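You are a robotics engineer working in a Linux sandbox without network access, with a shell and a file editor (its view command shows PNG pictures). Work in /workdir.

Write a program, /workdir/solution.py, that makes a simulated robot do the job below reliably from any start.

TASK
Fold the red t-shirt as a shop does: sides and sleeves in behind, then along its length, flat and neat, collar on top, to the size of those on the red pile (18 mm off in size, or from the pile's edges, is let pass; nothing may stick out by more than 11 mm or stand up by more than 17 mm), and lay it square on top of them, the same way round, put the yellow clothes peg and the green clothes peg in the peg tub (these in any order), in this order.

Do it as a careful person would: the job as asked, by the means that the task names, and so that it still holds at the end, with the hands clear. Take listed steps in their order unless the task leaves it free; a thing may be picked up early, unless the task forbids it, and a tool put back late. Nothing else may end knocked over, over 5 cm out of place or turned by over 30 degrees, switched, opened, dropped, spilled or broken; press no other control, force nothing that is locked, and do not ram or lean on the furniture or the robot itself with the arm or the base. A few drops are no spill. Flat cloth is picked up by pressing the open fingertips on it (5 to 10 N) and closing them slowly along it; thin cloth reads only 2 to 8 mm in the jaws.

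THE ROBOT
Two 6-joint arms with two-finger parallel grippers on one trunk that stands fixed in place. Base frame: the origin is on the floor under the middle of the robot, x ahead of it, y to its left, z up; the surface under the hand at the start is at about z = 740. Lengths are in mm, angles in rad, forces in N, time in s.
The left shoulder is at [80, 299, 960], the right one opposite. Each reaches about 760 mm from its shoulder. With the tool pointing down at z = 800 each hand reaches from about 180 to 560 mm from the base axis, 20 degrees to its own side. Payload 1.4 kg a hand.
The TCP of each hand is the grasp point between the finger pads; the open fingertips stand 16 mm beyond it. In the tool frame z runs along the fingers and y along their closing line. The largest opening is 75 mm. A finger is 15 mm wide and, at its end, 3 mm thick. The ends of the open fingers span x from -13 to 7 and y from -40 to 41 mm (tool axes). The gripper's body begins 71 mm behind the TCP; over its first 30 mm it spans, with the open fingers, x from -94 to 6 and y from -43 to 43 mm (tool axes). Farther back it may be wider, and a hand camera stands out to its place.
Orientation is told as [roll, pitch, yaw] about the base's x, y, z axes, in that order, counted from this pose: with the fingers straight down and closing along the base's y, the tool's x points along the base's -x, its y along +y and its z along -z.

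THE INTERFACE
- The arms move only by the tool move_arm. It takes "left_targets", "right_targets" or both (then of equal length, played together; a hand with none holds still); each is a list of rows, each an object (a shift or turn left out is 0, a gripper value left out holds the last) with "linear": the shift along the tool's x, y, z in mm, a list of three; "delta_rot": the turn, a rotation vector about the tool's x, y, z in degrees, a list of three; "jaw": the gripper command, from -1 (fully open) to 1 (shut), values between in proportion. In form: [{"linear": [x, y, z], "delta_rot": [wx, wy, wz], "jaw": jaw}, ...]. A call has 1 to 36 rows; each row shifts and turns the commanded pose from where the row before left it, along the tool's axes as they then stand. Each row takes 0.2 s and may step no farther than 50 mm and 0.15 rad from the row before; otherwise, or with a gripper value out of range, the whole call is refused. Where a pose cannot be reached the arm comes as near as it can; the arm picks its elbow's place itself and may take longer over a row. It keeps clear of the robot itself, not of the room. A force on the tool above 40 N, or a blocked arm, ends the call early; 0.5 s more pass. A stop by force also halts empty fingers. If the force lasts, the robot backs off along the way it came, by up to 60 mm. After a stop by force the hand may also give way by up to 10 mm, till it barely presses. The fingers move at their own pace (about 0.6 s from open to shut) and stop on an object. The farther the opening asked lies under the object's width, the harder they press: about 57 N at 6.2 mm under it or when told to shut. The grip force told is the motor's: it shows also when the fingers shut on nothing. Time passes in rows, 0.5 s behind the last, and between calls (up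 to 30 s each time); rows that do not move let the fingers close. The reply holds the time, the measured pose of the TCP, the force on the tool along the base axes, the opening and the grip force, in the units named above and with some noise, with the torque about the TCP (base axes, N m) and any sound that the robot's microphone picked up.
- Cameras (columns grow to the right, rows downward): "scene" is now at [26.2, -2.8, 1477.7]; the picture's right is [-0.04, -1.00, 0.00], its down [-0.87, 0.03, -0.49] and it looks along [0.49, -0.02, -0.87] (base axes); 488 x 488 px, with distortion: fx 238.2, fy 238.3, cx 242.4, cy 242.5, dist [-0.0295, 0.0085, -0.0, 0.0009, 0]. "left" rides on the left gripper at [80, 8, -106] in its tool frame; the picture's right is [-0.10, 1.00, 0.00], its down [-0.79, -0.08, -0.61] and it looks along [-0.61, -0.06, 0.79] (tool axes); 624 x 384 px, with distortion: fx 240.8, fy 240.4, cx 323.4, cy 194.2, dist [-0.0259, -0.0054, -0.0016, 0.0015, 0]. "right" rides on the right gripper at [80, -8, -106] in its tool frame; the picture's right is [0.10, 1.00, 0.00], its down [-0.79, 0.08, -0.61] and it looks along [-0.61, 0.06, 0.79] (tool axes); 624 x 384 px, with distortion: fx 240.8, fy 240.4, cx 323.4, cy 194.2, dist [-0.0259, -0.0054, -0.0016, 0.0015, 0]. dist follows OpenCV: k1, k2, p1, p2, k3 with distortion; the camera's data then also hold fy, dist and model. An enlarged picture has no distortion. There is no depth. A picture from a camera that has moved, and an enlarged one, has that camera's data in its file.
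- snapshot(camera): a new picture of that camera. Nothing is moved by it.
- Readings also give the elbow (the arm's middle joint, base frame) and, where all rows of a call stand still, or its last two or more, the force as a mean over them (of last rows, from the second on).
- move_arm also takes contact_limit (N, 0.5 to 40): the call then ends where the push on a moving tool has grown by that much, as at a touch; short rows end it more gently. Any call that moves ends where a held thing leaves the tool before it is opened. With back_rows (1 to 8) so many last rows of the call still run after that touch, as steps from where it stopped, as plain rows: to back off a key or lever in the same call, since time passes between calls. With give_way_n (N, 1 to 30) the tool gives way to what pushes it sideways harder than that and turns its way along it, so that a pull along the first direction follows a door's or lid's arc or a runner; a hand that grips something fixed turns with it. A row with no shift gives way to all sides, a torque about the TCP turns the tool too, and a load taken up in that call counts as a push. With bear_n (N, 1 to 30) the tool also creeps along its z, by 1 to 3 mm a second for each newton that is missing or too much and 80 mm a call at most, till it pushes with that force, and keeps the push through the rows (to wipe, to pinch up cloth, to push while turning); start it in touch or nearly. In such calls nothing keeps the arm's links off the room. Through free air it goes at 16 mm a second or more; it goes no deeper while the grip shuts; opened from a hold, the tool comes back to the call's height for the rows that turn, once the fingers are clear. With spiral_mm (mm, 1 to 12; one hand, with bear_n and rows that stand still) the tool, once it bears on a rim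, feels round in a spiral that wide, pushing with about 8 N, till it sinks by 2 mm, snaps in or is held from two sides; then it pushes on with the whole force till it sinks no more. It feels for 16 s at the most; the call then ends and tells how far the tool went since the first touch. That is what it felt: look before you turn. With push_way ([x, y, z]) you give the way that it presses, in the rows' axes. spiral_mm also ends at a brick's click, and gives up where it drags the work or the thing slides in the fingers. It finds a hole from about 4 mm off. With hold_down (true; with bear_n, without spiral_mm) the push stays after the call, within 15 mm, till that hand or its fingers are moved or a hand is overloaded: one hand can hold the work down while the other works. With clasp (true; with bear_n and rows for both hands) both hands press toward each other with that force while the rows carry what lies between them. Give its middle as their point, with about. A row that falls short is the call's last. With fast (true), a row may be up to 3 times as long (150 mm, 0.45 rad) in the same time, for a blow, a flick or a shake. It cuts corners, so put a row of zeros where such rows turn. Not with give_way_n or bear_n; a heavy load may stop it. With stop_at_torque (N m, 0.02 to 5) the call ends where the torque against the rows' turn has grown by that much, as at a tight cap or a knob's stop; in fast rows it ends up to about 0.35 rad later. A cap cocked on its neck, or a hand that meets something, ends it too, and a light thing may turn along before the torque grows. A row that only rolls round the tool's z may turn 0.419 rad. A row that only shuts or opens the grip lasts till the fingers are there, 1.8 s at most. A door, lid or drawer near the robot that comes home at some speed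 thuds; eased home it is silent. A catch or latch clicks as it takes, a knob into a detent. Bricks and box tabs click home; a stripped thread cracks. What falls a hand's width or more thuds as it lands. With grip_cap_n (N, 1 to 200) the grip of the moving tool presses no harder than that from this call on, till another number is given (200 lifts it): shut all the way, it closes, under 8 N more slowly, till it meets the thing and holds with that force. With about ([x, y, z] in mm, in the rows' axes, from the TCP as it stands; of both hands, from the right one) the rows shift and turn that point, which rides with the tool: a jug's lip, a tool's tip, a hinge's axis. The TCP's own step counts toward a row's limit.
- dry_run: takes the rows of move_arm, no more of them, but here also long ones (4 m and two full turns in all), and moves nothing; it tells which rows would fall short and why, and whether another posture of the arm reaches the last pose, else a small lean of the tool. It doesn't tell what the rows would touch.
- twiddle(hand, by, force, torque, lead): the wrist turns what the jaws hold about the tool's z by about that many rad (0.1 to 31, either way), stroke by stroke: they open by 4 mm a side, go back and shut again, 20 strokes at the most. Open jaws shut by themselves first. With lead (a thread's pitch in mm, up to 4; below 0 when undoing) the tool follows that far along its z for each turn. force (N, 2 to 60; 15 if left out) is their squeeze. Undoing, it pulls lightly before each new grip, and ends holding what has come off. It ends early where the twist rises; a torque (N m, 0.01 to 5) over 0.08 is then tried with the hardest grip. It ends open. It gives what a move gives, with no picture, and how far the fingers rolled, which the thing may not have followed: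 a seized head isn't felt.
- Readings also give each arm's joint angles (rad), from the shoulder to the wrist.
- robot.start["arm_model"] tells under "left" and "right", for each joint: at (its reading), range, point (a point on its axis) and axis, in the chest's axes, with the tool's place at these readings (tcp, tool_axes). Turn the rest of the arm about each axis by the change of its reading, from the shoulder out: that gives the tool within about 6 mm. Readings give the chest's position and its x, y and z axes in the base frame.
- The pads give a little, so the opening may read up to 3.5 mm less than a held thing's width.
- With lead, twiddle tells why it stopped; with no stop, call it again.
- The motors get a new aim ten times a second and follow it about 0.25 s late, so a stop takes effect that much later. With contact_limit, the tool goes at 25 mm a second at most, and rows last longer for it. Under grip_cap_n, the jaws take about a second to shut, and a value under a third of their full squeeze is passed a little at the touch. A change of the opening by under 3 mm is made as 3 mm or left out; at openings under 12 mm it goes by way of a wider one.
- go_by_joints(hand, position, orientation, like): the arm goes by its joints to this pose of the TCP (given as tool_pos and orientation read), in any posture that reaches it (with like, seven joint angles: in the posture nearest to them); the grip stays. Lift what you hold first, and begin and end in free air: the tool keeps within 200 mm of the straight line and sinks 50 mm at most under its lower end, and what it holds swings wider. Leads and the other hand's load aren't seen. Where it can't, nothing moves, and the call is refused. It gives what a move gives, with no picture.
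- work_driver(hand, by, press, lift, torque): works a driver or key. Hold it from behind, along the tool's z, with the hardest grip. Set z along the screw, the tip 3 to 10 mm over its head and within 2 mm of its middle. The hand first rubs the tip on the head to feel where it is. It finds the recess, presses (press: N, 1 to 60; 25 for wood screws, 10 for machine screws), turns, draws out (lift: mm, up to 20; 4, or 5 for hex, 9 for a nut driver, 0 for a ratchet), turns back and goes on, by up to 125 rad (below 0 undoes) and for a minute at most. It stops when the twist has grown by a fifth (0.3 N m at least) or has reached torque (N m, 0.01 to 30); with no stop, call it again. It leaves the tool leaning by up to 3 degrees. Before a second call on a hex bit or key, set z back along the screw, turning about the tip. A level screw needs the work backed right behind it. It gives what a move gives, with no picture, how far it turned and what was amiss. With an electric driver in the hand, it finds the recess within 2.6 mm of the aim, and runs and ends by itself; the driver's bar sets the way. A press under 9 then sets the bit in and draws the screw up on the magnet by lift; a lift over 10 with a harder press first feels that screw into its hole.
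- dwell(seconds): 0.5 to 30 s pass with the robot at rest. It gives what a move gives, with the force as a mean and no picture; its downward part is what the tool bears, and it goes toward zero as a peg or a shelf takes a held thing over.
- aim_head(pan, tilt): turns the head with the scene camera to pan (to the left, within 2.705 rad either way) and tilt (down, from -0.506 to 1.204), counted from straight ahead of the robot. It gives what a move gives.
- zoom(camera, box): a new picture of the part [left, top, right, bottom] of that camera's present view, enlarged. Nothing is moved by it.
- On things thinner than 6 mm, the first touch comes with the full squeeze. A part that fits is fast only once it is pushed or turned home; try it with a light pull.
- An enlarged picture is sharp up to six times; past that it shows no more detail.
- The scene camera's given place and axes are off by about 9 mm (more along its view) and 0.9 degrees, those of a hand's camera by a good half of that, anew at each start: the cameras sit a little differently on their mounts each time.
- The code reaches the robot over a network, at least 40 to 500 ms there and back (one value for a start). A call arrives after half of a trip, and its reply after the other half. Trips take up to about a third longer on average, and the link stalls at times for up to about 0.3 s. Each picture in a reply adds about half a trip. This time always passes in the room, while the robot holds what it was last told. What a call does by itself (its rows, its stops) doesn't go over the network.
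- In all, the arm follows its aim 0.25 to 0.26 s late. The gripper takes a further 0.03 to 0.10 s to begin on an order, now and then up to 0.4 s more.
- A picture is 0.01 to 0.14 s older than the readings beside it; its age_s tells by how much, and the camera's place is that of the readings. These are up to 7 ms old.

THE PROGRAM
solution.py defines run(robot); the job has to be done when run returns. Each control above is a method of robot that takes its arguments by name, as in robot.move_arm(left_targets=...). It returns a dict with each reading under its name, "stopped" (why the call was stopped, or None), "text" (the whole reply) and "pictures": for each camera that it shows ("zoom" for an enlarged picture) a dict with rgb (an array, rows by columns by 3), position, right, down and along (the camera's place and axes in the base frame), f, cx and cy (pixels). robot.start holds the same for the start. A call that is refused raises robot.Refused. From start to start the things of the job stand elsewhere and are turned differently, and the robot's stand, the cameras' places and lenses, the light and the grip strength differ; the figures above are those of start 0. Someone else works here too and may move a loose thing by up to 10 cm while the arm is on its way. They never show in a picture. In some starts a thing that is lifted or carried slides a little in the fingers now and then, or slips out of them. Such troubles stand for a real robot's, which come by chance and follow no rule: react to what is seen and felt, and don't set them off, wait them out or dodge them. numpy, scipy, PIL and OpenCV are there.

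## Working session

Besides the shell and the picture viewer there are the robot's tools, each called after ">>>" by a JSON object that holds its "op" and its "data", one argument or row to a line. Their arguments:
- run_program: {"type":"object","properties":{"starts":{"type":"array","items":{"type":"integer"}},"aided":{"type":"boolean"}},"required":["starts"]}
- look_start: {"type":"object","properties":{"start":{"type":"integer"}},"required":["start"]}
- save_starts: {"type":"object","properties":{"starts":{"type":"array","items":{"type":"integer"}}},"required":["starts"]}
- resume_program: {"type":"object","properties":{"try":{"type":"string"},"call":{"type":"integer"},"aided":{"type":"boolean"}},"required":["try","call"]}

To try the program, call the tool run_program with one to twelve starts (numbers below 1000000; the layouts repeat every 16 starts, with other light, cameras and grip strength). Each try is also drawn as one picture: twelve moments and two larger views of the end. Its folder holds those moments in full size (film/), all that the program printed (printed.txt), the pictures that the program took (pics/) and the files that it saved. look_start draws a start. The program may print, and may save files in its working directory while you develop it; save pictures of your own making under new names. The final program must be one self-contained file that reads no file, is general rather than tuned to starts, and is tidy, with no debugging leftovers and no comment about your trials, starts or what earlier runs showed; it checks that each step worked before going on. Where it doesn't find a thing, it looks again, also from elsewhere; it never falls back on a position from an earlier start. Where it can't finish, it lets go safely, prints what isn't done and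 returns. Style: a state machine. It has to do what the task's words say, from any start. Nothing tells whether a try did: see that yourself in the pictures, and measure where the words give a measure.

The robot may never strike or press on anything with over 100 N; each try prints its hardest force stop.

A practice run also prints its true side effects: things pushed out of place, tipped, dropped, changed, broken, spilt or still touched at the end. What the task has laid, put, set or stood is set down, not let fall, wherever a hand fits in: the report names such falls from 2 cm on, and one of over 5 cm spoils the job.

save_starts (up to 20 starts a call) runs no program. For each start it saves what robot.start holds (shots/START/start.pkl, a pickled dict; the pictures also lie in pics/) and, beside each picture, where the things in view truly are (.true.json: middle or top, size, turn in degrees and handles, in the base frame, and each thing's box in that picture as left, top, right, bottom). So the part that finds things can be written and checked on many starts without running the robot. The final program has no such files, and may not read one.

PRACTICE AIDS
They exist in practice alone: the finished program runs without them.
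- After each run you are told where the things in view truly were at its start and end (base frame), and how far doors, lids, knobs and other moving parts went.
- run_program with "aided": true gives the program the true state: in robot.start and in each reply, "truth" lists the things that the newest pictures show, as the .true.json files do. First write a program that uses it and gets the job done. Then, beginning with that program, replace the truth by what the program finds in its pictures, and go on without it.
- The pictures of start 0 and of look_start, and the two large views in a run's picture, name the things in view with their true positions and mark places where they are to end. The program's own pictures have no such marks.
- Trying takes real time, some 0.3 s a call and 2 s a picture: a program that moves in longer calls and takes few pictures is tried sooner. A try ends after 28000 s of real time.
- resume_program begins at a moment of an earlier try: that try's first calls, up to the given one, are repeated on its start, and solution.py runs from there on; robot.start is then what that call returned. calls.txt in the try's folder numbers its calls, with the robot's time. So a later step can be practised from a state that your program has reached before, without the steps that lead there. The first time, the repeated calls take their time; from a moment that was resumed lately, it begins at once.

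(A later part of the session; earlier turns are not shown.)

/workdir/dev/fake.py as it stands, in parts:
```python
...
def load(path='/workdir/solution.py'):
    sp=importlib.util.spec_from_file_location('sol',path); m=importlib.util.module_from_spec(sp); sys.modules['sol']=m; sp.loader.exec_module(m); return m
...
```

```bash
cd /workdir && cat dev/e14.py
```

```text
PARK = {"left": (np.array([290., 230, 930]), attitude(-0.2)), "right": (np.array([230., -540, 930]), attitude(-0.9))}
WIDTH, LENGTH, PILE_TOP = 215., 244., 781.
def err(body, *sides):
    for side in sides:
        a = body.arms[side]; p, R = a.pose(); g, G = a.goal()
        log(f"{side} at {p} err {p-g} w {a.width} tool z {R[:,2]*100}")
def calibrate(body, eyes):
    body.travel(PARK)
    view = eyes.aim(-0.3, 1.0)
    shirt = find_flat_shirt(view)
    close = eyes.close_up(shirt.world(SHIRT))
    shots = []
    yc = shirt.origin[1]
    for side, a, b in (("right", (320, max(yc - 250, -480)), (600, 0)), ("left", (310, -190), (540, min(yc + 330, 170)))):
        arm = body.arms[side]
        for k, pose in enumerate(survey_poses(arm, shirt, a, b, 12)):
            try: body.travel({side: pose})
            except Trouble: continue
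            shots.append((side, arm.joints, eyes.hand_picture(side)))
        body.travel({side: PARK[side]})
        eyes.fit_mount(side, [p for s, q, p in shots if s == side])
    shirt, mis = eyes.fit_arms(shots, shirt)
    eyes.fit_scene(close, shirt)
    log('misfit', mis); log('shirt', shirt.origin, np.degrees(shirt.angle))
    eyes.scene()
    return shirt

def spun(tool, angle, axis=UP):
    return turn(angle * np.asarray(axis, float)) @ tool

def tipped(tool, way):
    """The tool with its fingers tipped toward a level direction, by that vector's length in rad."""
    return turn([way[1], -way[0], 0]) @ tool

def room(frame, size, points):
    """How far the nearest of some points lies outside a rectangle centred on a frame."""
    gaps = np.abs(frame.local(points)) - np.divide(size, 2)
    return float((np.linalg.norm(np.maximum(gaps, 0), axis=1) + np.minimum(gaps.max(axis=1), 0)).min())

def rim(frame, size):
    return Outline([frame.world(rectangle(*size))]).points[::6]

TUB, PEG = (135., 100.), (80., 23.)
def resample(knots, step):
    """Rows at even steps along a line of knots; the first three columns count as the place."""
    knots = np.array(knots, float)
    lengths = np.r_[0, np.cumsum(np.linalg.norm(np.diff(knots[:, :3], axis=0), axis=1) + 1e-6)]
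    marks = lengths[-1] * fractions(int(lengths[-1] / step) + 1)
    return np.stack([np.interp(marks, lengths, column) for column in knots.T], axis=1)

def between(start, end, t):
    """The frame at fraction t of the arc that carries one frame to another."""
    spin, way = wrap(end.angle - start.angle) + 1e-9, end.origin - start.origin
    chord = Frame((0, 0), (t - 1) * spin / 2).world(way) * np.sin(t * spin / 2) / np.sin(spin / 2)
    return Frame(start.origin + chord, start.angle + t * spin)

class Hold:
    """Both hands' grips on a line across the shirt; the frame lies in the middle of that line."""

    def __init__(self, body, frame, lean):
        self.body = body
        self.grips = {s: frame.local(body.arms[s].goal()[0]) for s in SIDES}
        self.tools = {s: tipped(spun(body.arms[s].goal()[1], -frame.angle), [-lean, 0]) for s in SIDES}
        self.knot = [*frame.origin, np.mean([body.arms[s].goal()[0][2] for s in SIDES]) - TABLE, frame.angle, lean, 0]

    def move(self, *knots, step=22):
        """Each knot is x, y, height, angle, the fingers' tip toward the collar, and the hands' spread."""
        paths = {s: [] for s in SIDES}
        for x, y, z, angle, tip, spread in resample([self.knot, *knots], step):
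            tip = min(tip, (x - 245 + 0.5 * z) / 170)
            for s, sign in zip(SIDES, SIGNS):
                paths[s].append((at(Frame((x, y), angle).world(self.grips[s] + [0, sign * spread]), TABLE + z),
                                 spun(tipped(self.tools[s], [tip, 0]), angle)))
        self.body.follow(paths)
        self.knot = list(knots[-1])
        err(self.body, *SIDES)

class Job:
    def __init__(self, robot):
        self.lay = layout_of(robot); self.robot = robot = Spy(robot)
        self.body = Body(robot); self.eyes = Eyes(self.body); self.left, self.right = self.body.arms['left'], self.body.arms['right']
    def shot(self, name, hands=(), box=((190, 90), (700, 90), (190, -400), (700, -400))):
        v = self.eyes.close_up(np.array(box), 20); save_pic(name, v.rgb); pickle.dump(vars(v), open(name + '.pkl', 'wb'))
        for s in hands: self.hand(name, s)
        t = self.robot.seen['red t-shirt']; log(name, 'truth', {k: t[k] for k in t if k not in ('name', 'box')})
        return v
    def hand(self, name, s):
        h = self.eyes.hand_view(s); save_pic(name + s, h.rgb); pickle.dump(vars(h), open(name + s + '.pkl', 'wb')); return h
    def mark(self, name):
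        state = dict(arms={s: {k: v for k, v in vars(a).items()} for s, a in self.body.arms.items()}, eyes=(self.eyes.shift, self.eyes.spin), n=self.robot.n,
                     job={k: (('Frame', v.origin, v.angle) if isinstance(v, Frame) else v) for k, v in vars(self).items() if k not in ('robot', 'body', 'eyes', 'left', 'right', 'pegs')})
        pickle.dump(state, open('state_' + name + '.pkl', 'wb')); log('=====', name, self.robot.n)
    def gauge(self, p): return self.shirt.world(self.true0.local(np.array(p)))
    def true_frame(self, t, turn=0): return Frame(self.gauge(t['centre']), wrap(np.radians(t['yaw'] + turn) + self.shirt.angle - self.true0.angle))
    def true_pile(self):
        P = {round(t['centre'][2] / 20): t for t in self.robot.piles}
        log('piles', [(t['centre'], t['yaw']) for t in P.values()])
        return self.true_frame(P[max(P)], 90)
    def setup(self):
        self.shirt = calibrate(self.body, self.eyes)
        T = self.robot.seen
        t = T['red t-shirt']; hem = np.array(t['own_corners'])[:2, :2].mean(0); self.true0 = Frame(hem, bearing(np.array(t['neck'][:2]) - hem))
        self.home = self.pile = self.true_pile()
        self.tub = self.true_frame(T['peg tub'])
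        self.pegs = {n: self.true_frame(T[n + ' clothes peg']) for n in ('green', 'yellow')}
        self.plan()

    def plan(self):
        y0 = min(-110, rim(self.tub, TUB)[:, 1].min() - 145)
        x0 = max(205, self.shirt.origin[0] - 45)
        slant = (x0 - 205) / 500
        self.strip = Frame((x0, y0 + 200 * slant), -slant)
        self.near = max(235, min(self.shirt.origin[0], 268))
        self.y0 = y0
        self.lane = min(y0, -135)
        log('strip', self.strip.origin, np.degrees(self.strip.angle))

    def carry_peg(self, peg, spot, z, angle=None):
        body, left = self.body, self.left
        yaw = left.outward(peg.origin) + wrap(2 * (peg.angle - left.outward(peg.origin))) / 2
        pose = pinch_pose(left, peg.origin, yaw, z=TABLE + 3, skew=0.1)
        body.travel({"left": (pose[0] + 70 * UP, pose[1])}, {"left": 45})
        self.hand('peg', 'left')
        body.glide({"left": pose}, step=15)
        body.grip({"left": [0]}, grip_cap_n=20); body.wait(0.5)
        log('peg width', left.width)
        body.glide({"left": (pose[0] + 35 * UP, pose[1])})
        end = pinch_pose(left, spot, left.outward(spot) + (0 if angle is None else wrap(2 * (angle - left.outward(spot))) / 2), z=z + 3, skew=0.1)
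        body.glide({"left": (at(spot, TABLE + 40), end[1])})
        body.glide({"left": end}, step=15)
        body.grip({"left": [34]}, grip_cap_n=200)
        body.glide({"left": (at(spot, TABLE + 90), end[1])})

    def clear_pegs(self):
        zone = Frame(self.strip.world([245, 0]), self.strip.angle)
        def free(peg): return room(zone, (510, WIDTH), rim(peg, PEG))
        for name, peg in self.pegs.items():
            log(name, 'free', free(peg))
            if free(peg) > 14: continue
            others = np.vstack([rim(self.tub, TUB)] + [rim(p, PEG) for n, p in self.pegs.items() if n != name])
            options = []
            for x, y in product(np.arange(self.near + 45, 420, 10.), self.tub.origin[1] + np.arange(-100, 135, 10.)):
                spot = Frame((x, y), 0)
                options.append((min(free(spot) - 10, room(spot, (90, 50), others), 25) - 0.02 * np.linalg.norm(spot.origin - peg.origin), spot))
            score, spot = max(options, key=lambda o: o[0]); log('park', spot.origin, score)
            self.carry_peg(peg, spot.origin, TABLE, 0)
            self.pegs[name] = spot

    def take_up(self):
        body, shirt, left, right = self.body, self.shirt, self.left, self.right
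        self.top_u = top_u = 450; fold_v = WIDTH / 2
        us = np.arange(13, 46, 4.0)
        for index, pose in islice(pinch_poses(left, [shirt.world([u, fold_v]) for u in us], shirt.angle, skew=0.5), 12):
            try: pinch(body, {"left": pose}, 38); break
            except Barred as e: log('barred', e)
        self.hem_u = hem_u = us[index]
        self.span = span = top_u - hem_u
        log('hem width', left.width)
        shoulder, angle = shirt.world([top_u, fold_v]), shirt.angle
        x, height = max(215, pose[0][0]), 30.
        aside = attitude(shirt.angle, -0.3, -0.7)
        body.glide({"left": (at([pose[0][0] + 3, pose[0][1]], CLOTH + height), aside)})
        for attempt in range(4):
            pull = 0
            while np.linalg.norm(shoulder - pull * heading(angle) - right.base) > 632: pull += 1
            log('pull', pull)
            if pull == 0: break
            pull += 12
            back = min(pull, x - 215); x -= back
            gain = lambda h: np.sqrt(h * h + 340 * h) - 170 * np.arcsinh(np.sqrt(h * h + 340 * h) / 170)
            hs = np.arange(0, 330.); height = float(np.interp(gain(height) + pull - back, gain(hs), hs))
            body.glide({"left": (at([x, pose[0][1]], CLOTH + height), aside)})
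            shoulder = shoulder - pull * heading(angle)
            body.travel({"right": (at(shoulder - 100 * heading(right.outward(shoulder) - 0.1), CLOTH + 130), attitude(right.outward(shoulder) - 0.2, 0.2))})
            view = self.eyes.hand_view('right')
            frame, share = fit_pattern(view, Outline([SHIRT], lambda u, v: (u > 300) & (v > 50)), Frame(shoulder - Frame((0, 0), angle).world([top_u, fold_v]), angle), 70, 0.4)
            log('upper', x, height, shoulder, frame.world([top_u, fold_v]), np.degrees(frame.angle), share)
            shoulder, angle = frame.world([top_u, fold_v]), frame.angle
        for attempt in range(3):
            try: pinch(body, {"right": pinch_pose(right, shoulder, 0.7 * right.outward(shoulder) + 0.3 * angle)}, 38); break
            except Barred as e:
                log('barred', e)
                body.glide({"left": (left.goal()[0] + [0, 12, 0], attitude(shirt.angle, -0.3, -0.9 - 0.15 * attempt))})
        log('shoulder width', right.width)

    def fold_sides(self):
        body, span, opt, strip = self.body, self.span, self.opt, self.strip
        starts = {s: body.arms[s].goal() for s in SIDES}
        line = starts["right"][0] - starts["left"][0]
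        middle = starts["left"][0] + line / 2
        taut, mid_u = span + 12, self.hem_u + span / 2
        def apart(centre, direction, length):
            return {s: centre + k * length / 2 * unit(direction) for s, k in (("left", -1), ("right", 1))}
        turn_v, height, run = -WIDTH / 2 - 12, 223., 230.
        top, along = at(strip.world([mid_u, turn_v + run]), 1135), at(heading(strip.angle), 0)
        high = {"left": attitude(strip.angle, 0, -0.7), "right": attitude(strip.angle + 0.3, 0.5)}
        low = {"left": attitude(strip.angle, -0.1, -0.95), "right": attitude(strip.angle + 0.15, 0.5)}
        end = {"left": attitude(strip.angle, -0.4, -0.3), "right": attitude(strip.angle + 0.3, 0.55, -0.2)}
        paths = {s: [] for s in SIDES}
        for t in fractions(15):
            early = min(1, 2 * t)
            direction = at(heading(bearing(line) + t * wrap(strip.angle - bearing(line))), (1 - early) * line[2] / span + early * 0.1)
            points = apart(middle + (top - middle) * [t, t, min(1, 1.3 * t)], direction, np.linalg.norm(line) + t * (taut - np.linalg.norm(line)))
            for s in SIDES:
                paths[s].append((points[s], blend(starts[s], (top, high[s]), t)[1]))
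        body.follow(paths)
        err(body, *SIDES); self.shot('s0')
        paths = {s: [] for s in SIDES}
        for t in fractions(13):
            out = run * (1 - t)
            z = np.interp(out, [0, 115, 195, run], [height, 335, 382, 395])
            points = apart(at(strip.world([mid_u, turn_v + out]), TABLE + z), along + 0.1 * np.clip((z - 290) / 105, 0, 1) * UP, taut)
            for s in SIDES:
                paths[s].append((points[s], blend((top, high[s]), (top, low[s]), t)[1]))
        body.follow(paths)
        err(body, *SIDES)
        paths = {s: [] for s in SIDES}
        for t in fractions(13):
            centre = at(strip.world([mid_u, turn_v + t * (WIDTH + 5)]), TABLE + 13 + (1 - t) * (height - 13) + 10 * np.sin(np.pi * t))
            points = apart(centre, along, np.interp(t, [0.8, 1], [taut, span + 5]))
            for s in SIDES:
                paths[s].append((points[s], blend((top, low[s]), (top, end[s]), t)[1]))
        body.follow(paths)
        err(body, *SIDES)
        let_go(body, SIDES)

    def look(self, name, z, **k):
        self.body.travel(PARK)
        box = np.array([at(p, h) for p in self.pile.world(rectangle(LENGTH + 24, WIDTH + 24)) for h in (740, 781)])
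        return cloth_outline(self.shot(name, **k), z, box)

    def measure_strip(self):
        world = self.look('r0', TABLE + 5); outline = self.strip.local(world)
        (near, near_slope), (far, far_slope) = border(outline, 30, 440, -1), border(outline, 30, 440, 1)
        frame = Frame(self.strip.world([0, (near + far) / 2]), self.strip.angle + np.arctan((near_slope + far_slope) / 2))
        o = frame.local(world)
        hem, hem_slope = border(o[:, ::-1], -90, 90, -1); neck = o[:, 0].max()
        self.strip = Frame(frame.world([hem, 0]), frame.angle); self.length = neck - hem
        self.outline = o = self.strip.local(world)
        self.edges = [np.dot(border(o, 190, 300, sign), [1, 245]) for sign in (1, -1)]
        log('widths', np.array([far - near + (far_slope - near_slope) * u for u in (30, 440)]), 'edges', np.array([near, far]), np.array(self.edges), 'length', self.length, 'hem', self.strip.origin, 'hem slope', np.degrees(hem_slope), 'angle', np.degrees(frame.angle))

    def measure(self, name, length, z=TABLE + 8):
        world = self.look(name, z, box=self.packet.world(rectangle(length + 60, 280) + [length / 2, 0])); o = self.packet.local(world)
        first, last = o[:, 0].min() + 25, o[:, 0].max() - 50
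        (right, s1), (left, s2) = border(o, first, last, -1), border(o, first, last, 1)
        frame = Frame(self.packet.world([0, (left + right) / 2]), self.packet.angle + np.arctan((s1 + s2) / 2))
        fold, s3 = border(frame.local(world)[:, ::-1], -80, 80, -1)
        self.packet = frame = Frame(frame.world([fold, 0]), frame.angle)
        self.outline = o = frame.local(world)
        self.top = o[:, 0].max()
        log('packet', name, frame.origin, round(np.degrees(frame.angle), 1), 'widths', np.array([left - right + (s2 - s1) * u for u in (first, last)]), 'fold slope', round(np.degrees(s3), 1), 'size', np.ptp(o, axis=0), 'top', round(self.top), 'top_z', self.robot.seen['red t-shirt']['top_z'])

    def take_across(self, frame, u, opening=66, lean=0.0, sweep=0.0, z=CLOTH + 2, enough=4.0, force=8):
        body = self.body
        middle = max(u, 65)
        edges = [np.dot(border(self.outline, middle - 45, middle + 45, sign), [1, middle]) for sign in SIGNS]
        for attempt in range(2):
            spots = {s: frame.world([u, edge - k * (24 + 5 * attempt)]) for s, k, edge in zip(SIDES, SIGNS, edges)}
            poses = pinch_pair(body, spots, {"left": frame.angle - 1.57, "right": frame.angle + 1.57}, -lean, z)
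            if not attempt: body.travel({s: (p + [0, 25 * k, 90], R) for (s, (p, R)), k in zip(poses.items(), SIGNS)})
            try: pinch(body, poses, opening, sweep, force)
            except Barred: raise
            except Trouble as e: log('missed', e)
            log('grip widths', [body.arms[s].width for s in SIDES])
            if attempt or min(body.arms[s].width for s in SIDES) >= enough: break
            body.grip({s: [opening] for s in SIDES})
        return Hold(body, Frame(frame.world([u + sweep, np.mean(edges)]), frame.angle), lean)

    def slide(self, u, goal):
        """Slides the shirt on the table under pressing fingertips, at u from its fold."""
        body, start = self.body, self.packet
        if self.opt['shift'] == 'one':
            self.drag([Frame(f.world([u, 0]), f.angle) for f in (start, goal)], CLOTH + 6, self.opt['press'], within=600)
        else:
            way = goal.origin - start.origin; force = self.opt['press']
            def pose(s, k, t, z=CLOTH + 8):
                frame = between(start, goal, t)
                return at(frame.world([u, k * 84]), z), tipped(attitude(frame.angle - k * 1.4), [0.1 + 0.35 * t, -k * 0.35])
            def pressed(s, p, pull):
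                arm = body.arms[s]; q = arm.reach(p, 0.6); return q + arm.give(q, at(pull, -force))
            both = list(zip(SIDES, SIGNS))
            body.travel({s: pose(s, k, 0, CLOTH + 80) for s, k in both}, dict.fromkeys(SIDES, 10))
            body.run({s: [body.arms[s].reach(pose(s, k, 0, CLOTH + h), 0.6) for h in (50, 30, 18)] + [pressed(s, pose(s, k, 0), (0, 0))] * 2 for s, k in both}, settle=False)
            n = int(np.linalg.norm(way) / 18) + 2; pull = 0.5 * (force + 1) * unit(way)
            body.run({s: [pressed(s, pose(s, k, t), pull * min(1, t * n / 2)) for t in fractions(n)] for s, k in both}, settle=False)
            for s, k in both: log('slid', s, body.arms[s].pose()[0] - pose(s, k, 1)[0], body.arms[s].force)
            here = {s: body.arms[s].pose() for s in SIDES}
            body.run({s: [pressed(s, here[s], (0, 0))] + [body.arms[s].reach((here[s][0] + h * UP, here[s][1]), 0.6) for h in (0, 12, 35, 70)] for s in SIDES})
        self.packet = goal

    def tuck(self):
        self.measure_strip()
        u = self.opt['t1']
        hold = self.take_across(self.strip, u)
        x, y = hold.knot[0], self.lane
        fold = self.opt['ridge'] - 245 + u
        end = max(x - 8, 275)
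        hold.move([x + u - 5, y, u - 12, 0, 0.35, 4]); self.shot('b1', SIDES)
        hold.move([x + u - 25, y, u - 35, 0, 0.5, 4], [end + 14, y, 30, 0, 0.5, 4], [end, y, 12, 0, 0.5, 4])
        if self.opt['shift'] == 'grip':
            hold.move([end, y, 5, 0, 0.6, 4], [fold + 22 + 15, y, 5, 0, 0.6, 4], step=14); self.shot('b2', SIDES)
            hold.move([fold + 22, y, 12, 0, 0.5, 4])
        let_go(self.body, SIDES, 30)
        self.packet = Frame((hold.knot[0] - 22, y), 0); log('hands ended', hold.knot)
        self.measure('b3', 390)
        if self.opt['shift'] != 'grip':
            self.slide(200, Frame((fold, y), 0)); self.measure('b4', 390)

    def roll(self):
        u = self.top - self.opt['half']
        hem = self.packet.origin[0] + self.length - self.top
        hold = self.take_across(self.packet, u)
        x, y, h = hold.knot[0], self.lane, self.opt['h']
        end = hem - (self.length - self.opt['half']) + 22 - 18
        log('roll from', x, 'hem', hem, 'to', end)
        hold.move([x - 40, y, 0.7 * h, 0, 0.1, 4], [x - 110, y, h, 0, 0.2, 4]); self.shot('c1', SIDES)
        hold.move([end + 75, y, h, 0, 0.4, 4], [end + 28, y, 0.62 * h, 0, 0.5, 4]); self.shot('c2', SIDES)
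        hold.move([end + 5, y, 35, 0, 0.5, 4], [end, y, 14, 0, 0.5, 4])
        if self.opt['shift'] == 'grip':
            self.shot('c3', SIDES)
            hold.move([end, y, 6, 0, 0.6, 4], [self.opt['fold'] + 22 + 25, y, 6, 0, 0.6, 4], step=16); self.shot('c4', SIDES)
            hold.move([self.opt['fold'] + 22, y, 12, 0, 0.5, 4])
        elif end < 250: hold.move([250, y, 10, 0, 0.5, 4])
        let_go(self.body, SIDES, 30)
        self.packet = Frame((hold.knot[0] - 22, y), 0); log('hands ended', hold.knot)
        self.measure('d0', 244)
        for attempt in range(2):
            if self.packet.origin[0] > self.opt['fold'] - 20: break
            if self.opt['shift'] == 'grip': self.opt['shift'] = 'one'
            self.slide(self.opt['at'], Frame((self.opt['fold'], y), 0)); self.measure('d%d' % (attempt + 1), 244)

    def drag(self, frames, z, force, opening=70, within=560):
        body, right = self.body, self.right
        start = frames[0]
        grip = start.local(start.origin - max(0, np.linalg.norm(start.origin - right.base) - within) * heading(right.outward(start.origin)))
        knots = np.array([[*f.world(grip), 0, f.angle] for f in frames])
        far = np.linalg.norm(knots[:, :2] - right.base, axis=1)
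        yaws = [right.outward(k[:2]) - k[3] for k in knots]
        yaw = np.average(yaws, weights=np.maximum(far - 450, 20))
        def pose(k): return at(k[:2], z), attitude(yaw + k[3], np.clip((np.linalg.norm(k[:2] - right.base) - 470) / 230, 0, 0.6))
        def pressed(p, pull):
            q = right.reach(p, 0.5); return q + right.give(q, at(pull, -force))
        point, tool = pose(knots[0])
        body.travel({"right": (point + 70 * UP, tool)}, {"right": opening})
        body.run({"right": [right.reach((point + h * UP, tool), 0.5) for h in (40, 20, 8)] + [pressed((point, tool), (0, 0))] * 2}, settle=False)
        first = right.pose()[0]; log('pressed', first - point, right.force)
        path = resample(knots, 18); ways = np.diff(np.vstack([knots[:1], path]), axis=0)[:, :2]
        body.run({"right": [pressed(pose(k), 0.5 * (force + 4) * unit(w) * min(1, (i + 1) / 2)) for i, (k, w) in enumerate(zip(path, ways))]}, settle=False)
        log('drag miss', (right.pose()[0] - first)[:2] - (knots[-1] - knots[0])[:2], right.force)
        here = right.pose()
        body.run({"right": [pressed(here, (0, 0))] + [right.reach((here[0] + h * UP, here[1]), 0.5) for h in (0, 10, 30, 70)]})

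    def push_pose(self, frame, sign, u, gap, z, front=True):
        point = at(frame.world([u, sign * (WIDTH / 2 + 6 + gap)]), TABLE + z)
        return point, attitude(frame.angle - sign * np.pi / 2, self.opt['pitch']) if front else attitude(frame.angle + sign * np.pi / 2, -0.06)

    def push(self, start, end, front):
        body = self.body
        way, spin = between(start, end, 0.5).local([start.origin, end.origin]), wrap(end.angle - start.angle)
        way = way[1] - way[0]
        u = np.clip((-WIDTH / 2 * way[0] - 88 ** 2 * spin) / abs(way[1]), -70, 70)
        log('push', way, round(np.degrees(spin)), 'u', round(u))
        pose = lambda t, gap, z=10: self.push_pose(between(start, end, t), 1, u, gap, z, front)
        body.travel({"right": pose(0, 24, 130)}, {"right": 72})
        body.follow({"right": [pose(0, 24, z) for z in (100, 70, 40, 20, 10)] + [pose(0, g) for g in (12, 0)]}, yield_by=0.3)
        self.hand('push%d' % front, 'right')
        body.follow({"right": [pose(t, 0) for t in fractions(int(np.linalg.norm(way) / 18) + 2)]}, yield_by=0.3); err(body, "right")
        body.follow({"right": [pose(1, g, z) for g, z in ((8, 11), (18, 16), (24, 40), (24, 85), (24, 130))]}, yield_by=0.6)

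    def clasp(self, start, end):
        body, both = self.body, list(zip(SIDES, SIGNS))
        def paths(steps): return {s: [self.push_pose(between(start, end, t), k, 0, gap, z) for t, gap, z in steps] for s, k in both}
        body.travel({s: p[0] for s, p in paths([(0, 26, 120)]).items()}, dict.fromkeys(SIDES, 72))
        body.follow(paths([(0, 26, z) for z in (90, 60, 35, 18, 11)] + [(0, g, 11) for g in (14, 4, -3, -7)] + [(t, -7, 11) for t in fractions(5)]), yield_by=0.3)
        err(body, *SIDES); log('forces', self.left.force, self.right.force)
        for s in SIDES: self.hand('clasp', s)
        body.follow(paths([(1, 0, 11), (1, 8, 12), (1, 16, 25), (1, 16, 60), (1, 16, 100)]), yield_by=0.3)

    def see_pile(self, name, park=PARK):
        self.body.travel(park); self.shot(name, box=self.pile.world(rectangle(340, 340))); self.pile = self.true_pile()
        P = {round(t['centre'][2] / 20): t for t in self.robot.piles}; self.lower = self.true_frame(P[min(P)], 90)

    def fetch_pile(self):
        packet = self.packet
        target = Frame(packet.world([-45 - LENGTH / 2, 0]), packet.angle)
        if target.origin[0] < 295: raise Trouble('no room for the pile')
        beside = Frame(target.world([0, -240]), target.angle)
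        force = self.opt['force']
        if np.linalg.norm(beside.origin - self.pile.origin) > 120:
            self.drag([self.pile, beside], PILE_TOP, force); self.pile = beside; self.see_pile('e1'); log('pile off', beside.local(self.pile.origin), np.degrees(self.pile.angle - target.angle))
        self.drag([self.pile, Frame(target.world([0, -215]), target.angle), target], PILE_TOP, force)
        self.pile = target; self.see_pile('e2'); log('pile off', target.local(self.pile.origin), np.degrees(self.pile.angle - target.angle))
        try: self.clasp(Frame((self.pile.origin + self.lower.origin) / 2, (self.pile.angle + self.lower.angle) / 2), target)
        except Trouble as e:
            log('clasp trouble', e); self.body.glide({s: (self.body.arms[s].goal()[0] + 100 * UP, self.body.arms[s].goal()[1]) for s in SIDES})
        self.see_pile('e3'); log('pile off', target.local(self.pile.origin), np.degrees(self.pile.angle - target.angle))

    def tow(self):
        self.measure('e4', 244)
        opening, outside, lean, sweep = self.opt['scoop']
        hold = self.take_across(self.packet, opening / 2 * np.cos(lean) - outside, opening, lean, sweep, CLOTH - 1 if outside > 0 else CLOTH + 8)
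        self.shot('f0', SIDES)
        pile, h, tip = self.pile, 41 + self.opt['over'], 0.55
        def knot(u, z, tip=tip): return [*pile.world([u, 0]), z, pile.angle, tip, 4]
        first = pile.local(hold.knot[:2])[0]
        last = -self.top / 2 + (first - pile.local(self.packet.origin)[0])
        hold.move(knot(first - 12, 55, lean), knot(first - 45, h, (lean + tip) / 2), knot(0, h)); self.shot('f1', SIDES)
        hold.move(knot(last + 45, h - 5), knot(last + 8, 41 + 22), knot(last, 41 + 12)); self.shot('f2', SIDES, box=pile.world(rectangle(320, 320)))
        let_go(self.body, SIDES, 34)
        self.see_pile('f3')
        log('hands ended', last)

    def pat(self):
        body, pile = self.body, self.pile
        for u in (-100, -60):
            poses = {s: (at(pile.world([u, k * 85]), PILE_TOP + 10), attitude(pile.angle - k * 1.57, 0.3)) for s, k in zip(SIDES, SIGNS)}
            body.travel({s: (p + 60 * UP, R) for s, (p, R) in poses.items()}, dict.fromkeys(SIDES, 20))
            tracks = {}
            for s, (p, R) in poses.items():
                arm = body.arms[s]; q = arm.reach((p, R), 0.3)
                tracks[s] = [arm.reach((p + h * UP, R), 0.3) for h in (35, 15)] + [q + arm.give(q, -10 * UP)] * 8 + [arm.reach((p + h * UP, R), 0.3) for h in (0, 20, 60)]
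            body.run(tracks)
        self.see_pile('f4')

    def return_pile(self):
        home = self.home
        way = home.origin - self.lower.origin
        if home.origin[1] > -480: self.push(self.lower, home, False)
        else:
            t = (-420 - self.lower.origin[1]) / way[1]
            middle = Frame(self.lower.origin + t * way, 0.8 * np.arctan2(way[0], -way[1]))
            self.push(self.lower, middle, False)
            self.pile = middle; self.see_pile('g0', {"right": (np.array([230., -60, 930]), attitude(0.9))}); log('pile off', middle.local(self.lower.origin), np.degrees(self.lower.angle - middle.angle))
            self.push(self.lower, home, True)
        self.body.travel({"right": (at(self.right.base + min(480, np.linalg.norm(home.origin - self.right.base)) * unit(home.origin - self.right.base), 980), attitude(home.angle - 0.3, -0.2))}); self.hand('g1', 'right')
        self.pile = home; self.see_pile('g2', {"right": (np.array([230., -60, 930]), attitude(0.9))})
        log('pile back', home.local(self.pile.origin), np.degrees(self.pile.angle - home.angle))

C1, C2, C3, C4 = (44, 8, 0.3, 10), (56, 8, 0.22, 14), (40, 8, 0.5, 14), (54, -5, 0.0, 0)
def V(shift, press, at, h, scoop, over, force, pitch=0.6, t1=100, ridge=510, half=243, fold=505): return dict(locals())
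VARIANTS = {0: V('grip', 7, 130, 130, C1, 45, 12, fold=540), 1: V('one', 6, 130, 130, C2, 45, 20), 2: V('two', 5, 120, 130, C3, 45, 12, 0.7, fold=540), 3: V('grip', 7, 130, 100, C4, 30, 20),
            4: V('one', 10, 150, 100, C1, 30, 7, 0.7, fold=530), 5: V('two', 8, 120, 100, C2, 65, 12, fold=535), 6: V('grip', 7, 130, 145, C3, 65, 20, 0.7, fold=530), 7: V('one', 4, 130, 145, C4, 45, 12),
            8: V('two', 3, 120, 145, C1, 65, 12), 9: V('grip', 7, 130, 115, C2, 30, 12), 12: V('one', 7, 110, 115, C3, 30, 12, fold=540), 15: V('two', 5, 90, 115, C4, 45, 20)}

def run(robot):
    job = Job(robot)
    job.opt = dict(VARIANTS.get(job.lay, VARIANTS[0])); log(job.opt)
    try:
        for step in (job.setup, job.clear_pegs, job.take_up, job.fold_sides, job.tuck, job.roll, job.fetch_pile, job.tow, job.pat, job.return_pile):
            job.mark(step.__name__); step()
    except Trouble as e:
        print('trouble in', step.__name__, str(e)[:200]); log('trouble', e); save_pic('trouble', job.eyes.scene().rgb)
    print('t', job.robot.t)
```

```bash
cd /workdir && grep -v '^  #' runs/026_start4/log.txt | cut -c1-520 | tail -62; ls runs/026_start4 runs/026_start4/film
```

```text
left at [225.4 -58.8 760.5] err [ 8.6 -8.7  6.5] w 6.5 tool z [ -1.  -62.6 -77.9]
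right at [ 223.3 -215.1  755.3] err [6.5 4.7 1.2] w 5.2 tool z [-10.   30.6 -94.7]
left at [247.7 -57.9 756.6] err [-2.3 -7.9  6.5] w 6.5 tool z [  9.3 -63.2 -76.9]
right at [ 235.3 -215.2  752. ] err [-14.7   4.6   1.8] w 5.2 tool z [  0.4  32.  -94.7]
hands ended [250, -135, 10, 0, 0.5, 4]
d0 truth {'centre': [328.0, -134.0, 754.0], 'corners': [[456.0, -214.0, 749.0], [446.0, -28.0, 754.0], [228.0, -35.0, 758.0], [226.0, -235.0, 768.0]], 'top_z': 778.0, 'own_corners': [[369.0, -94.0, 757.0], [378.0, -169.0, 761.0], [386.0, -101.0, 752.0], [375.0, -172.0, 770.0]], 'lies_open': 0.28, 'neck': [456.0, -139.0, 742.0]}
packet d0 [ 217.2 -137.2] -3.1 widths [213.8 220.2] fold slope -0.1 size [250.4 224.8] top 248 top_z 778.0
pressed [-9.8 -1.1  6.2] [-1.7  0.3 14. ]
drag miss [33.7 -7.7] [0.4 0.6 7.2]
d1 truth {'centre': [676.0, -119.0, 753.0], 'corners': [[810.0, -192.0, 750.0], [789.0, -7.0, 754.0], [568.0, -27.0, 760.0], [576.0, -224.0, 768.0]], 'top_z': 778.0, 'own_corners': [[718.0, -79.0, 755.0], [729.0, -152.0, 757.0], [734.0, -84.0, 754.0], [726.0, -155.0, 766.0]], 'lies_open': 0.28, 'neck': [805.0, -118.0, 742.0]}
packet d1 [ 561.3 -136.4] -0.4 widths [210.9 218.8] fold slope -2.9 size [257.2 224. ] top 255 top_z 778.0
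===== fetch_pile 180
pressed [-3.7  8.7 -3. ] [-0.2 -0.1  8.6]
drag miss [-2.8  4.8] [ 0.5 -3.2  5.5]
e1 truth {'centre': [676.0, -119.0, 753.0], 'corners': [[810.0, -192.0, 750.0], [789.0, -7.0, 754.0], [568.0, -27.0, 760.0], [576.0, -224.0, 768.0]], 'top_z': 778.0, 'own_corners': [[718.0, -79.0, 755.0], [729.0, -152.0, 757.0], [734.0, -84.0, 754.0], [726.0, -155.0, 766.0]], 'lies_open': 0.28, 'neck': [805.0, -118.0, 742.0]}
piles [([391.0, -372.0, 771.0], -92.0), ([388.0, -394.0, 750.0], -94.0)]
pile off [-10.9  -3.7] -3.0462386425741164
pressed [-2.3  4.2 -0.3] [-0.1  0.4  4.4]
drag miss [4.  5.7] [-0.8 -3.   6.9]
e2 truth {'centre': [676.0, -119.0, 753.0], 'corners': [[810.0, -192.0, 750.0], [789.0, -7.0, 754.0], [568.0, -27.0, 760.0], [576.0, -224.0, 768.0]], 'top_z': 778.0, 'own_corners': [[718.0, -79.0, 755.0], [729.0, -152.0, 757.0], [734.0, -84.0, 754.0], [726.0, -155.0, 766.0]], 'lies_open': 0.28, 'neck': [805.0, -118.0, 742.0]}
piles [([398.0, -134.0, 771.0], -89.0), ([395.0, -162.0, 750.0], -91.0)]
pile off [ 0.5 -5.9] -0.04623864257409963
left at [394.4 -26.8 748.2] err [-0.7  1.8 -2.9] w 71.8 tool z [ -0.4 -63.7 -77.1]
right at [ 396.8 -245.9  752.1] err [ 3.1 -4.   1. ] w 70.2 tool z [  1.7  63.4 -77.3]
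forces [ 0.2 -0.5  0. ] [-0.6 -1.6  1.5]
e3 truth {'centre': [676.0, -119.0, 753.0], 'corners': [[810.0, -192.0, 750.0], [789.0, -7.0, 754.0], [568.0, -27.0, 760.0], [576.0, -224.0, 768.0]], 'top_z': 778.0, 'own_corners': [[718.0, -79.0, 755.0], [729.0, -152.0, 757.0], [734.0, -84.0, 754.0], [726.0, -155.0, 766.0]], 'lies_open': 0.28, 'neck': [805.0, -118.0, 742.0]}
piles [([393.0, -130.0, 771.0], -91.0), ([399.0, -135.0, 750.0], -87.0)]
pile off [-4.5 -1.8] -2.046238642574102
===== tow 213
e4 truth {'centre': [676.0, -119.0, 753.0], 'corners': [[810.0, -192.0, 750.0], [789.0, -7.0, 754.0], [568.0, -27.0, 760.0], [576.0, -224.0, 768.0]], 'top_z': 778.0, 'own_corners': [[718.0, -79.0, 755.0], [729.0, -152.0, 757.0], [734.0, -84.0, 754.0], [726.0, -155.0, 766.0]], 'lies_open': 0.28, 'neck': [805.0, -118.0, 742.0]}
packet e4 [ 561.4 -136.4] -0.4 widths [210.9 218.9] fold slope -2.6 size [257.1 224. ] top 255 top_z 778.0
pinch left [575.  -54.  744.5] [-90.3  25.8]
pinch right [ 573.9 -218.6  743.6] [89.6 17.2]
closed left [-7.9  3.3 -0.1] 7.9 [-4.4  2.1 12.2]
closed right [-14.3   3.5  -0.2] 4.0 [-2.7  0.2 15.1]
grip widths [7.4, 3.8]
pinch left [574.9 -59.  744.9] [-90.3  28.6]
pinch right [ 573.9 -213.6  743.6] [89.6 17.2]
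closed left [-7.1  1.   1.4] 7.7 [-2.5  1.4 12.2]
closed right [-16.4   1.7  -0.5] 7.2 [-2.4 -0.4 14.2]
grip widths [7.4, 3.8]
f0 truth {'centre': [671.0, -117.0, 754.0], 'corners': [[806.0, -183.0, 749.0], [775.0, 2.0, 755.0], [576.0, -23.0, 747.0], [589.0, -224.0, 748.0]], 'top_z': 782.0, 'own_corners': [[710.0, -73.0, 756.0], [725.0, -148.0, 758.0], [726.0, -78.0, 753.0], [722.0, -150.0, 767.0]], 'lies_open': 0.27, 'neck': [797.0, -108.0, 742.0]}
left at [389.7 -52.9 807.4] err [-3.6  2.6 -3.7] w 7.4 tool z [ 42.7 -49.7 -75.6]
right at [ 383.5 -216.   806.9] err [-2.8  2.4 -4.2] w 3.8 tool z [ 49.9  27.9 -82.1]
f1 truth {'centre': [481.0, -125.0, 783.0], 'corners': [[605.0, -194.0, 753.0], [577.0, -5.0, 751.0], [381.0, -35.0, 822.0], [383.0, -229.0, 807.0]], 'top_z': 824.0, 'own_corners': [[525.0, -85.0, 766.0], [533.0, -161.0, 762.0], [528.0, -93.0, 757.0], [529.0, -159.0, 777.0]], 'lies_open': 0.27, 'neck': [599.0, -115.0, 742.0]}
left at [296.4 -53.1 797.6] err [ 7.5 -2.1  4.5] w 7.6 tool z [ 35.  -50.  -79.2]
right at [ 287.7 -210.3  795.7] err [5.8 3.7 2.6] w 3.8 tool z [ 40.   28.4 -87.1]
f2 truth {'centre': [392.0, -126.0, 793.0], 'corners': [[512.0, -198.0, 783.0], [497.0, -10.0, 784.0], [296.0, -26.0, 789.0], [288.0, -227.0, 796.0]], 'top_z': 816.0, 'own_corners': [[449.0, -89.0, 796.0], [450.0, -162.0, 801.0], [451.0, -94.0, 792.0], [439.0, -159.0, 809.0]], 'lies_open': 0.27, 'neck': [504.0, -120.0, 759.0]}
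f3 truth {'centre': [393.0, -125.0, 792.0], 'corners': [[512.0, -197.0, 778.0], [498.0, -10.0, 780.0], [277.0, -33.0, 798.0], [289.0, -229.0, 796.0]], 'top_z': 816.0, 'own_corners': [[450.0, -89.0, 796.0], [451.0, -161.0, 800.0], [452.0, -93.0, 792.0], [441.0, -158.0, 809.0]], 'lies_open': 0.27, 'neck': [503.0, -120.0, 755.0]}
piles [([337.0, -133.0, 771.0], -87.0), ([372.0, -134.0, 750.0], -85.0)]
hands ended -104.47602501885281
===== pat 250
f4 truth {'centre': [398.0, -124.0, 792.0], 'corners': [[518.0, -193.0, 777.0], [499.0, -7.0, 774.0], [286.0, -32.0, 787.0], [294.0, -231.0, 791.0]], 'top_z': 817.0, 'own_corners': [[455.0, -87.0, 795.0], [456.0, -159.0, 800.0], [455.0, -90.0, 791.0], [446.0, -156.0, 808.0]], 'lies_open': 0.27, 'neck': [505.0, -117.0, 751.0]}
piles [([341.0, -136.0, 771.0], -85.0), ([374.0, -133.0, 750.0], -84.0)]
===== return_pile 261
push [ -16.5 -280.1] -6 u 9
right at [ 374.5 -299.1  746.7] err [ 0.5  7.7 -3.4] w 72.4 tool z [  0.4  -3.5 -99.9]
g0 truth {'centre': [392.0, -406.0, 792.0], 'corners': [[512.0, -308.0, 772.0], [293.0, -299.0, 791.0], [271.0, -492.0, 791.0], [497.0, -494.0, 772.0]], 'top_z': 816.0, 'own_corners': [[456.0, -380.0, 795.0], [444.0, -450.0, 800.0], [455.0, -383.0, 790.0], [434.0, -445.0, 808.0]], 'lies_open': 0.27, 'neck': [496.0, -418.0, 748.0]}
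piles [([333.0, -404.0, 771.0], -96.0), ([363.0, -409.0, 750.0], -95.0)]
pile off [-9.1  4.5] -4.973927987260898
push [  26.2 -313. ] 3 u -10
trouble the right hand cannot reach [ 358. -277.  870.]
runs/026_start4:
b1.jpg
b1.pkl
b1left.jpg
b1left.pkl
b1right.jpg
b1right.pkl
b3.jpg
b3.pkl
b4.jpg
b4.pkl
c1.jpg
c1.pkl
c1left.jpg
c1left.pkl
c1right.jpg
c1right.pkl
c2.jpg
c2.pkl
c2left.jpg
c2left.pkl
c2right.jpg
c2right.pkl
calls.txt
claspleft.jpg
claspleft.pkl
claspright.jpg
claspright.pkl
d0.jpg
d0.pkl
d1.jpg
d1.pkl
e1.jpg
e1.pkl
e2.jpg
e2.pkl
e3.jpg
e3.pkl
e4.jpg
e4.pkl
f0.jpg
f0.pkl
f0left.jpg
f0left.pkl
f0right.jpg
f0right.pkl
f1.jpg
f1.pkl
f1left.jpg
f1left.pkl
f1right.jpg
f1right.pkl
f2.jpg
f2.pkl
f2left.jpg
f2left.pkl
f2right.jpg
f2right.pkl
f3.jpg
f3.pkl
f4.jpg
f4.pkl
film
film.png
g0.jpg
g0.pkl
log.txt
pics
printed.txt
push0right.jpg
push0right.pkl
r0.jpg
r0.pkl
s0.jpg
s0.pkl
solution.py
state_clear_pegs.pkl
state_fetch_pile.pkl
state_fold_sides.pkl
state_pat.pkl
state_return_pile.pkl
state_roll.pkl
state_setup.pkl
state_take_up.pkl
state_tow.pkl
state_tuck.pkl
trouble.jpg

runs/026_start4/film:
00_0s.png
01_16s.png
02_42s.png
03_61s.png
04_88s.png
05_112s.png
06_149s.png
07_179s.png
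08_224s.png
09_264s.png
10_333s.png
11_353s.png
```

```bash
cd /workdir && cat dev/t_fake.py dev/fake.py dev/tops.py dev/mont.py; python3 -c "
import json
for t in json.load(open('shots/4/pics/000_scene.true.json')) if 0 else []: print(t)
"; ls shots | head -30; ls shots/4 shots/4/pics
```

```text
import sys; sys.path.insert(0,'/workdir/dev')
from fake import *
from layouts import PILE
import clear, clear2
PILE.update({3:(403,-647,1),10:(340,-651,16)})
RAD=np.array([45,45,47,43,22,14,13,15.]); BP=np.array([55.6,17,17,1,1,13.6,184,876,70,62,0,470])
os.makedirs('/tmp/f',exist_ok=True); os.chdir('/tmp/f'); open('log.txt','w')
m=load(); m.FAKE=True; del sys.modules['sol']
class F(Fake):
    def move_arm(s,**k):
        n=max(len(k.get(h+'_targets',[])) for h in s.A); G=[]
        for i in range(n):
            r=Fake.move_arm(s,**{a:v[i:i+1] for a,v in k.items() if a.endswith('targets')}); s.r['time_s']-=0.5
            q={h:np.array(r[h+'_joint angles'])[m.JOINTS] for h in s.A}
            G.append(min([clear.gap(s.A,q['left'],q['right'],RAD,True)]+[(lambda g:(g[0]+8,h+' '+g[1],g[2]))(clear2.bodygap(s.A[h],q[h],BP,True)) for h in s.A])+(i,))
        s.r['time_s']+=0.5
        g=min(G); fr=sys._getframe(1); names=[]
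        while fr:
            if fr.f_code.co_filename.endswith('solution.py') and fr.f_code.co_name not in ('g','send','run','follow'): names.append(f'{fr.f_code.co_name}:{fr.f_lineno}')
            fr=fr.f_back
        if g[0]<LIM: print('   gap',round(g[0]),*g[1:],n,*names)
        return dict(s.r)
LIM=float(os.environ.get('LIM',9))
for s in map(int,sys.argv[1:]):
    st=pickle.load(open(f'/workdir/shots/{s}/start.pkl','rb'))
    T={}
    for f in glob.glob(f'/workdir/shots/{s}/pics/*.true.json'):
        for t in json.load(open(f))['things']: T[t['name']]=t
    p=PILE.get(s,(420,-660,0)); T['red t-shirt'].setdefault('top_z',0); T['folded red t-shirt']=dict(name='folded red t-shirt',centre=[p[0],p[1],771],yaw=p[2]-90)
    st['truth']=list(T.values()); t=T['red t-shirt']; hem=np.array(t['own_corners'])[:2,:2].mean(0)
    m.find_flat_shirt=lambda v: m.Frame(hem,m.bearing(np.array(t['neck'][:2])-hem))
    m.Eyes.fit_arms=lambda self,shots,shirt:(shirt,0); m.Eyes.fit_scene=lambda *a:0; m.Eyes.fit_mount=lambda *a:0
    m.survey_poses=lambda *a:[]
    m.fit_pattern=lambda v,o,g,*a:(g,1)
    def outline(view,z,pile):
        fr=sys._getframe(1); job=fr.f_locals['self']; name=fr.f_locals.get('name','c2')
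        P=m.Outline([m.SHIRT]).points; P[:,1]=np.clip(P[:,1],-107,107)
        if name[0] in 'bdef':
            c=110 if name[0]=='b' else 255; P[:,0]=np.maximum(P[:,0],c); return job.packet.world(P-[c,0])
        return job.strip.world(P+[0,8])
    m.cloth_outline=outline
    if not hasattr(m.Job,'_see'):
        m.Job._see=m.Job.see_pile
        def see(job,*a): job.robot.piles.append(dict(centre=[*job.pile.origin,771],yaw=np.degrees(job.pile.angle)-90)); job._see(*a)
        m.Job.see_pile=see
    try: print(s); m.run(F(m,st))
    except Exception as e:
        import traceback; print(s,traceback.format_exc()[-300:])
"""kinematic stand-in to catch coding errors before a real run"""
import sys,pickle,numpy as np,importlib.util,os,json,glob
def load(path='/workdir/solution.py'):
    sp=importlib.util.spec_from_file_location('sol',path); m=importlib.util.module_from_spec(sp); sys.modules['sol']=m; sp.loader.exec_module(m); return m
class Fake:
    class Refused(Exception): pass
    def __init__(s,m,st):
        s.m=m; s.start=st; s.A={h:m.Arm(h,st) for h in m.SIDES}; s.cmd={h:s.A[h].command for h in s.A}; s.r={k:v for k,v in st.items() if k not in('arm_model','truth')}; s.r.update(text='',stopped=None,time_s=0.); s.trace=[]
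    def move_arm(s,**k):
        n=0
        for h in s.A:
            rows=k.get(h+'_targets',[]); n=max(n,len(rows)); assert len(rows)<=36
            for row in rows:
                p,R=s.cmd[h]; d=np.array(row.get('linear',[0,0,0.])); w=np.radians(row.get('delta_rot',[0,0,0.]))
                assert np.linalg.norm(d)<=50 and np.linalg.norm(w)<=0.15
                s.cmd[h]=p,R=p+R@d,R@s.m.turn(w)
                q=s.A[h].unchain(p+R@s.m.TIP,R[None])[0]
                s.r[h+'_joint angles']=list(np.r_[q[:2],0,q[2:]])
                if 'jaw' in row: s.r[h+'_width']=max(3,(1-row['jaw'])*37.5)
        s.r['time_s']+=0.2*n+0.5
        return dict(s.r)
    def dry_run(s,**k): return dict(text='every row is in reach',stopped=None)
    def __getattr__(s,name):
        def f(**k):
            r=dict(s.r); P=dict(s.start['pictures']); P['zoom']=P['scene']; r['pictures']=P; return r
        return f
"""tops.py COLS x0 x1 y0 y1 scale z files(pkl)... -> /tmp/a.png top views"""
import sys,pickle; sys.path.insert(0,'/workdir/dev')
from p1_core import *
def view(f):
    v=View.__new__(View); vars(v).update(pickle.load(open(f,'rb'))); return v
def top(v,x0,x1,y0,y1,s,z,label=''):
    im=v.plan(Frame((0,0),0),np.arange(x1,x0,-s),np.arange(y1,y0,-s),z).copy()
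    for x in range(int(np.ceil(x0/100))*100,int(x1),100):
        r=int((x1-x)/s); im[r:r+1,::6]=(0,0,255); cv2.putText(im,str(x),(2,r),0,0.35,(0,0,255))
    for y in range(int(np.ceil(y0/100))*100,int(y1),100):
        r=int((y1-y)/s); im[::6,r:r+1]=(0,0,255); cv2.putText(im,str(y),(r,10),0,0.35,(0,0,255))
    cv2.putText(im,label,(4,im.shape[0]-6),0,0.5,(0,120,0),2); return im
def grid(ims,cols):
    ims=ims+[np.zeros_like(ims[0])]*(-len(ims)%cols)
    cv2.imwrite('/tmp/a.png',np.vstack([np.hstack(ims[i:i+cols]) for i in range(0,len(ims),cols)])[:,:,::-1])
if __name__=='__main__':
    import os
    a=[float(v) for v in sys.argv[2:8]]
    grid([top(view(f),*a,f.split('start')[-1][:-4]) for f in sys.argv[8:] if os.path.exists(f)],int(sys.argv[1]))
import sys,glob,os
from PIL import Image,ImageDraw
def mont(files,out,cols=4,h=400):
    ims=[Image.open(f).convert('RGB') for f in files]
    ims=[i.resize((int(i.width*h/i.height),h),Image.LANCZOS) for i in ims]
    for i,f in zip(ims,files): ImageDraw.Draw(i).text((3,3),os.path.basename(f)[:-4],fill=(255,255,0))
    rows=[ims[i:i+cols] for i in range(0,len(ims),cols)]
    W=max(sum(i.width for i in r) for r in rows)
    M=Image.new('RGB',(W,h*len(rows)))
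    for k,r in enumerate(rows):
        x=0
        for i in r: M.paste(i,(x,k*h)); x+=i.width
    M.save(out)
if __name__=='__main__':
    mont(sys.argv[3:],'/tmp/a.png',int(sys.argv[1]),int(sys.argv[2]))
0
1
10
11
12
13
14
15
2
3
4
5
6
7
8
9
shots/4:
pics
start.pkl

shots/4/pics:
000_left.json
000_left.png
000_left.true.json
000_right.json
000_right.png
000_right.true.json
000_scene.json
000_scene.png
000_scene.true.json
```

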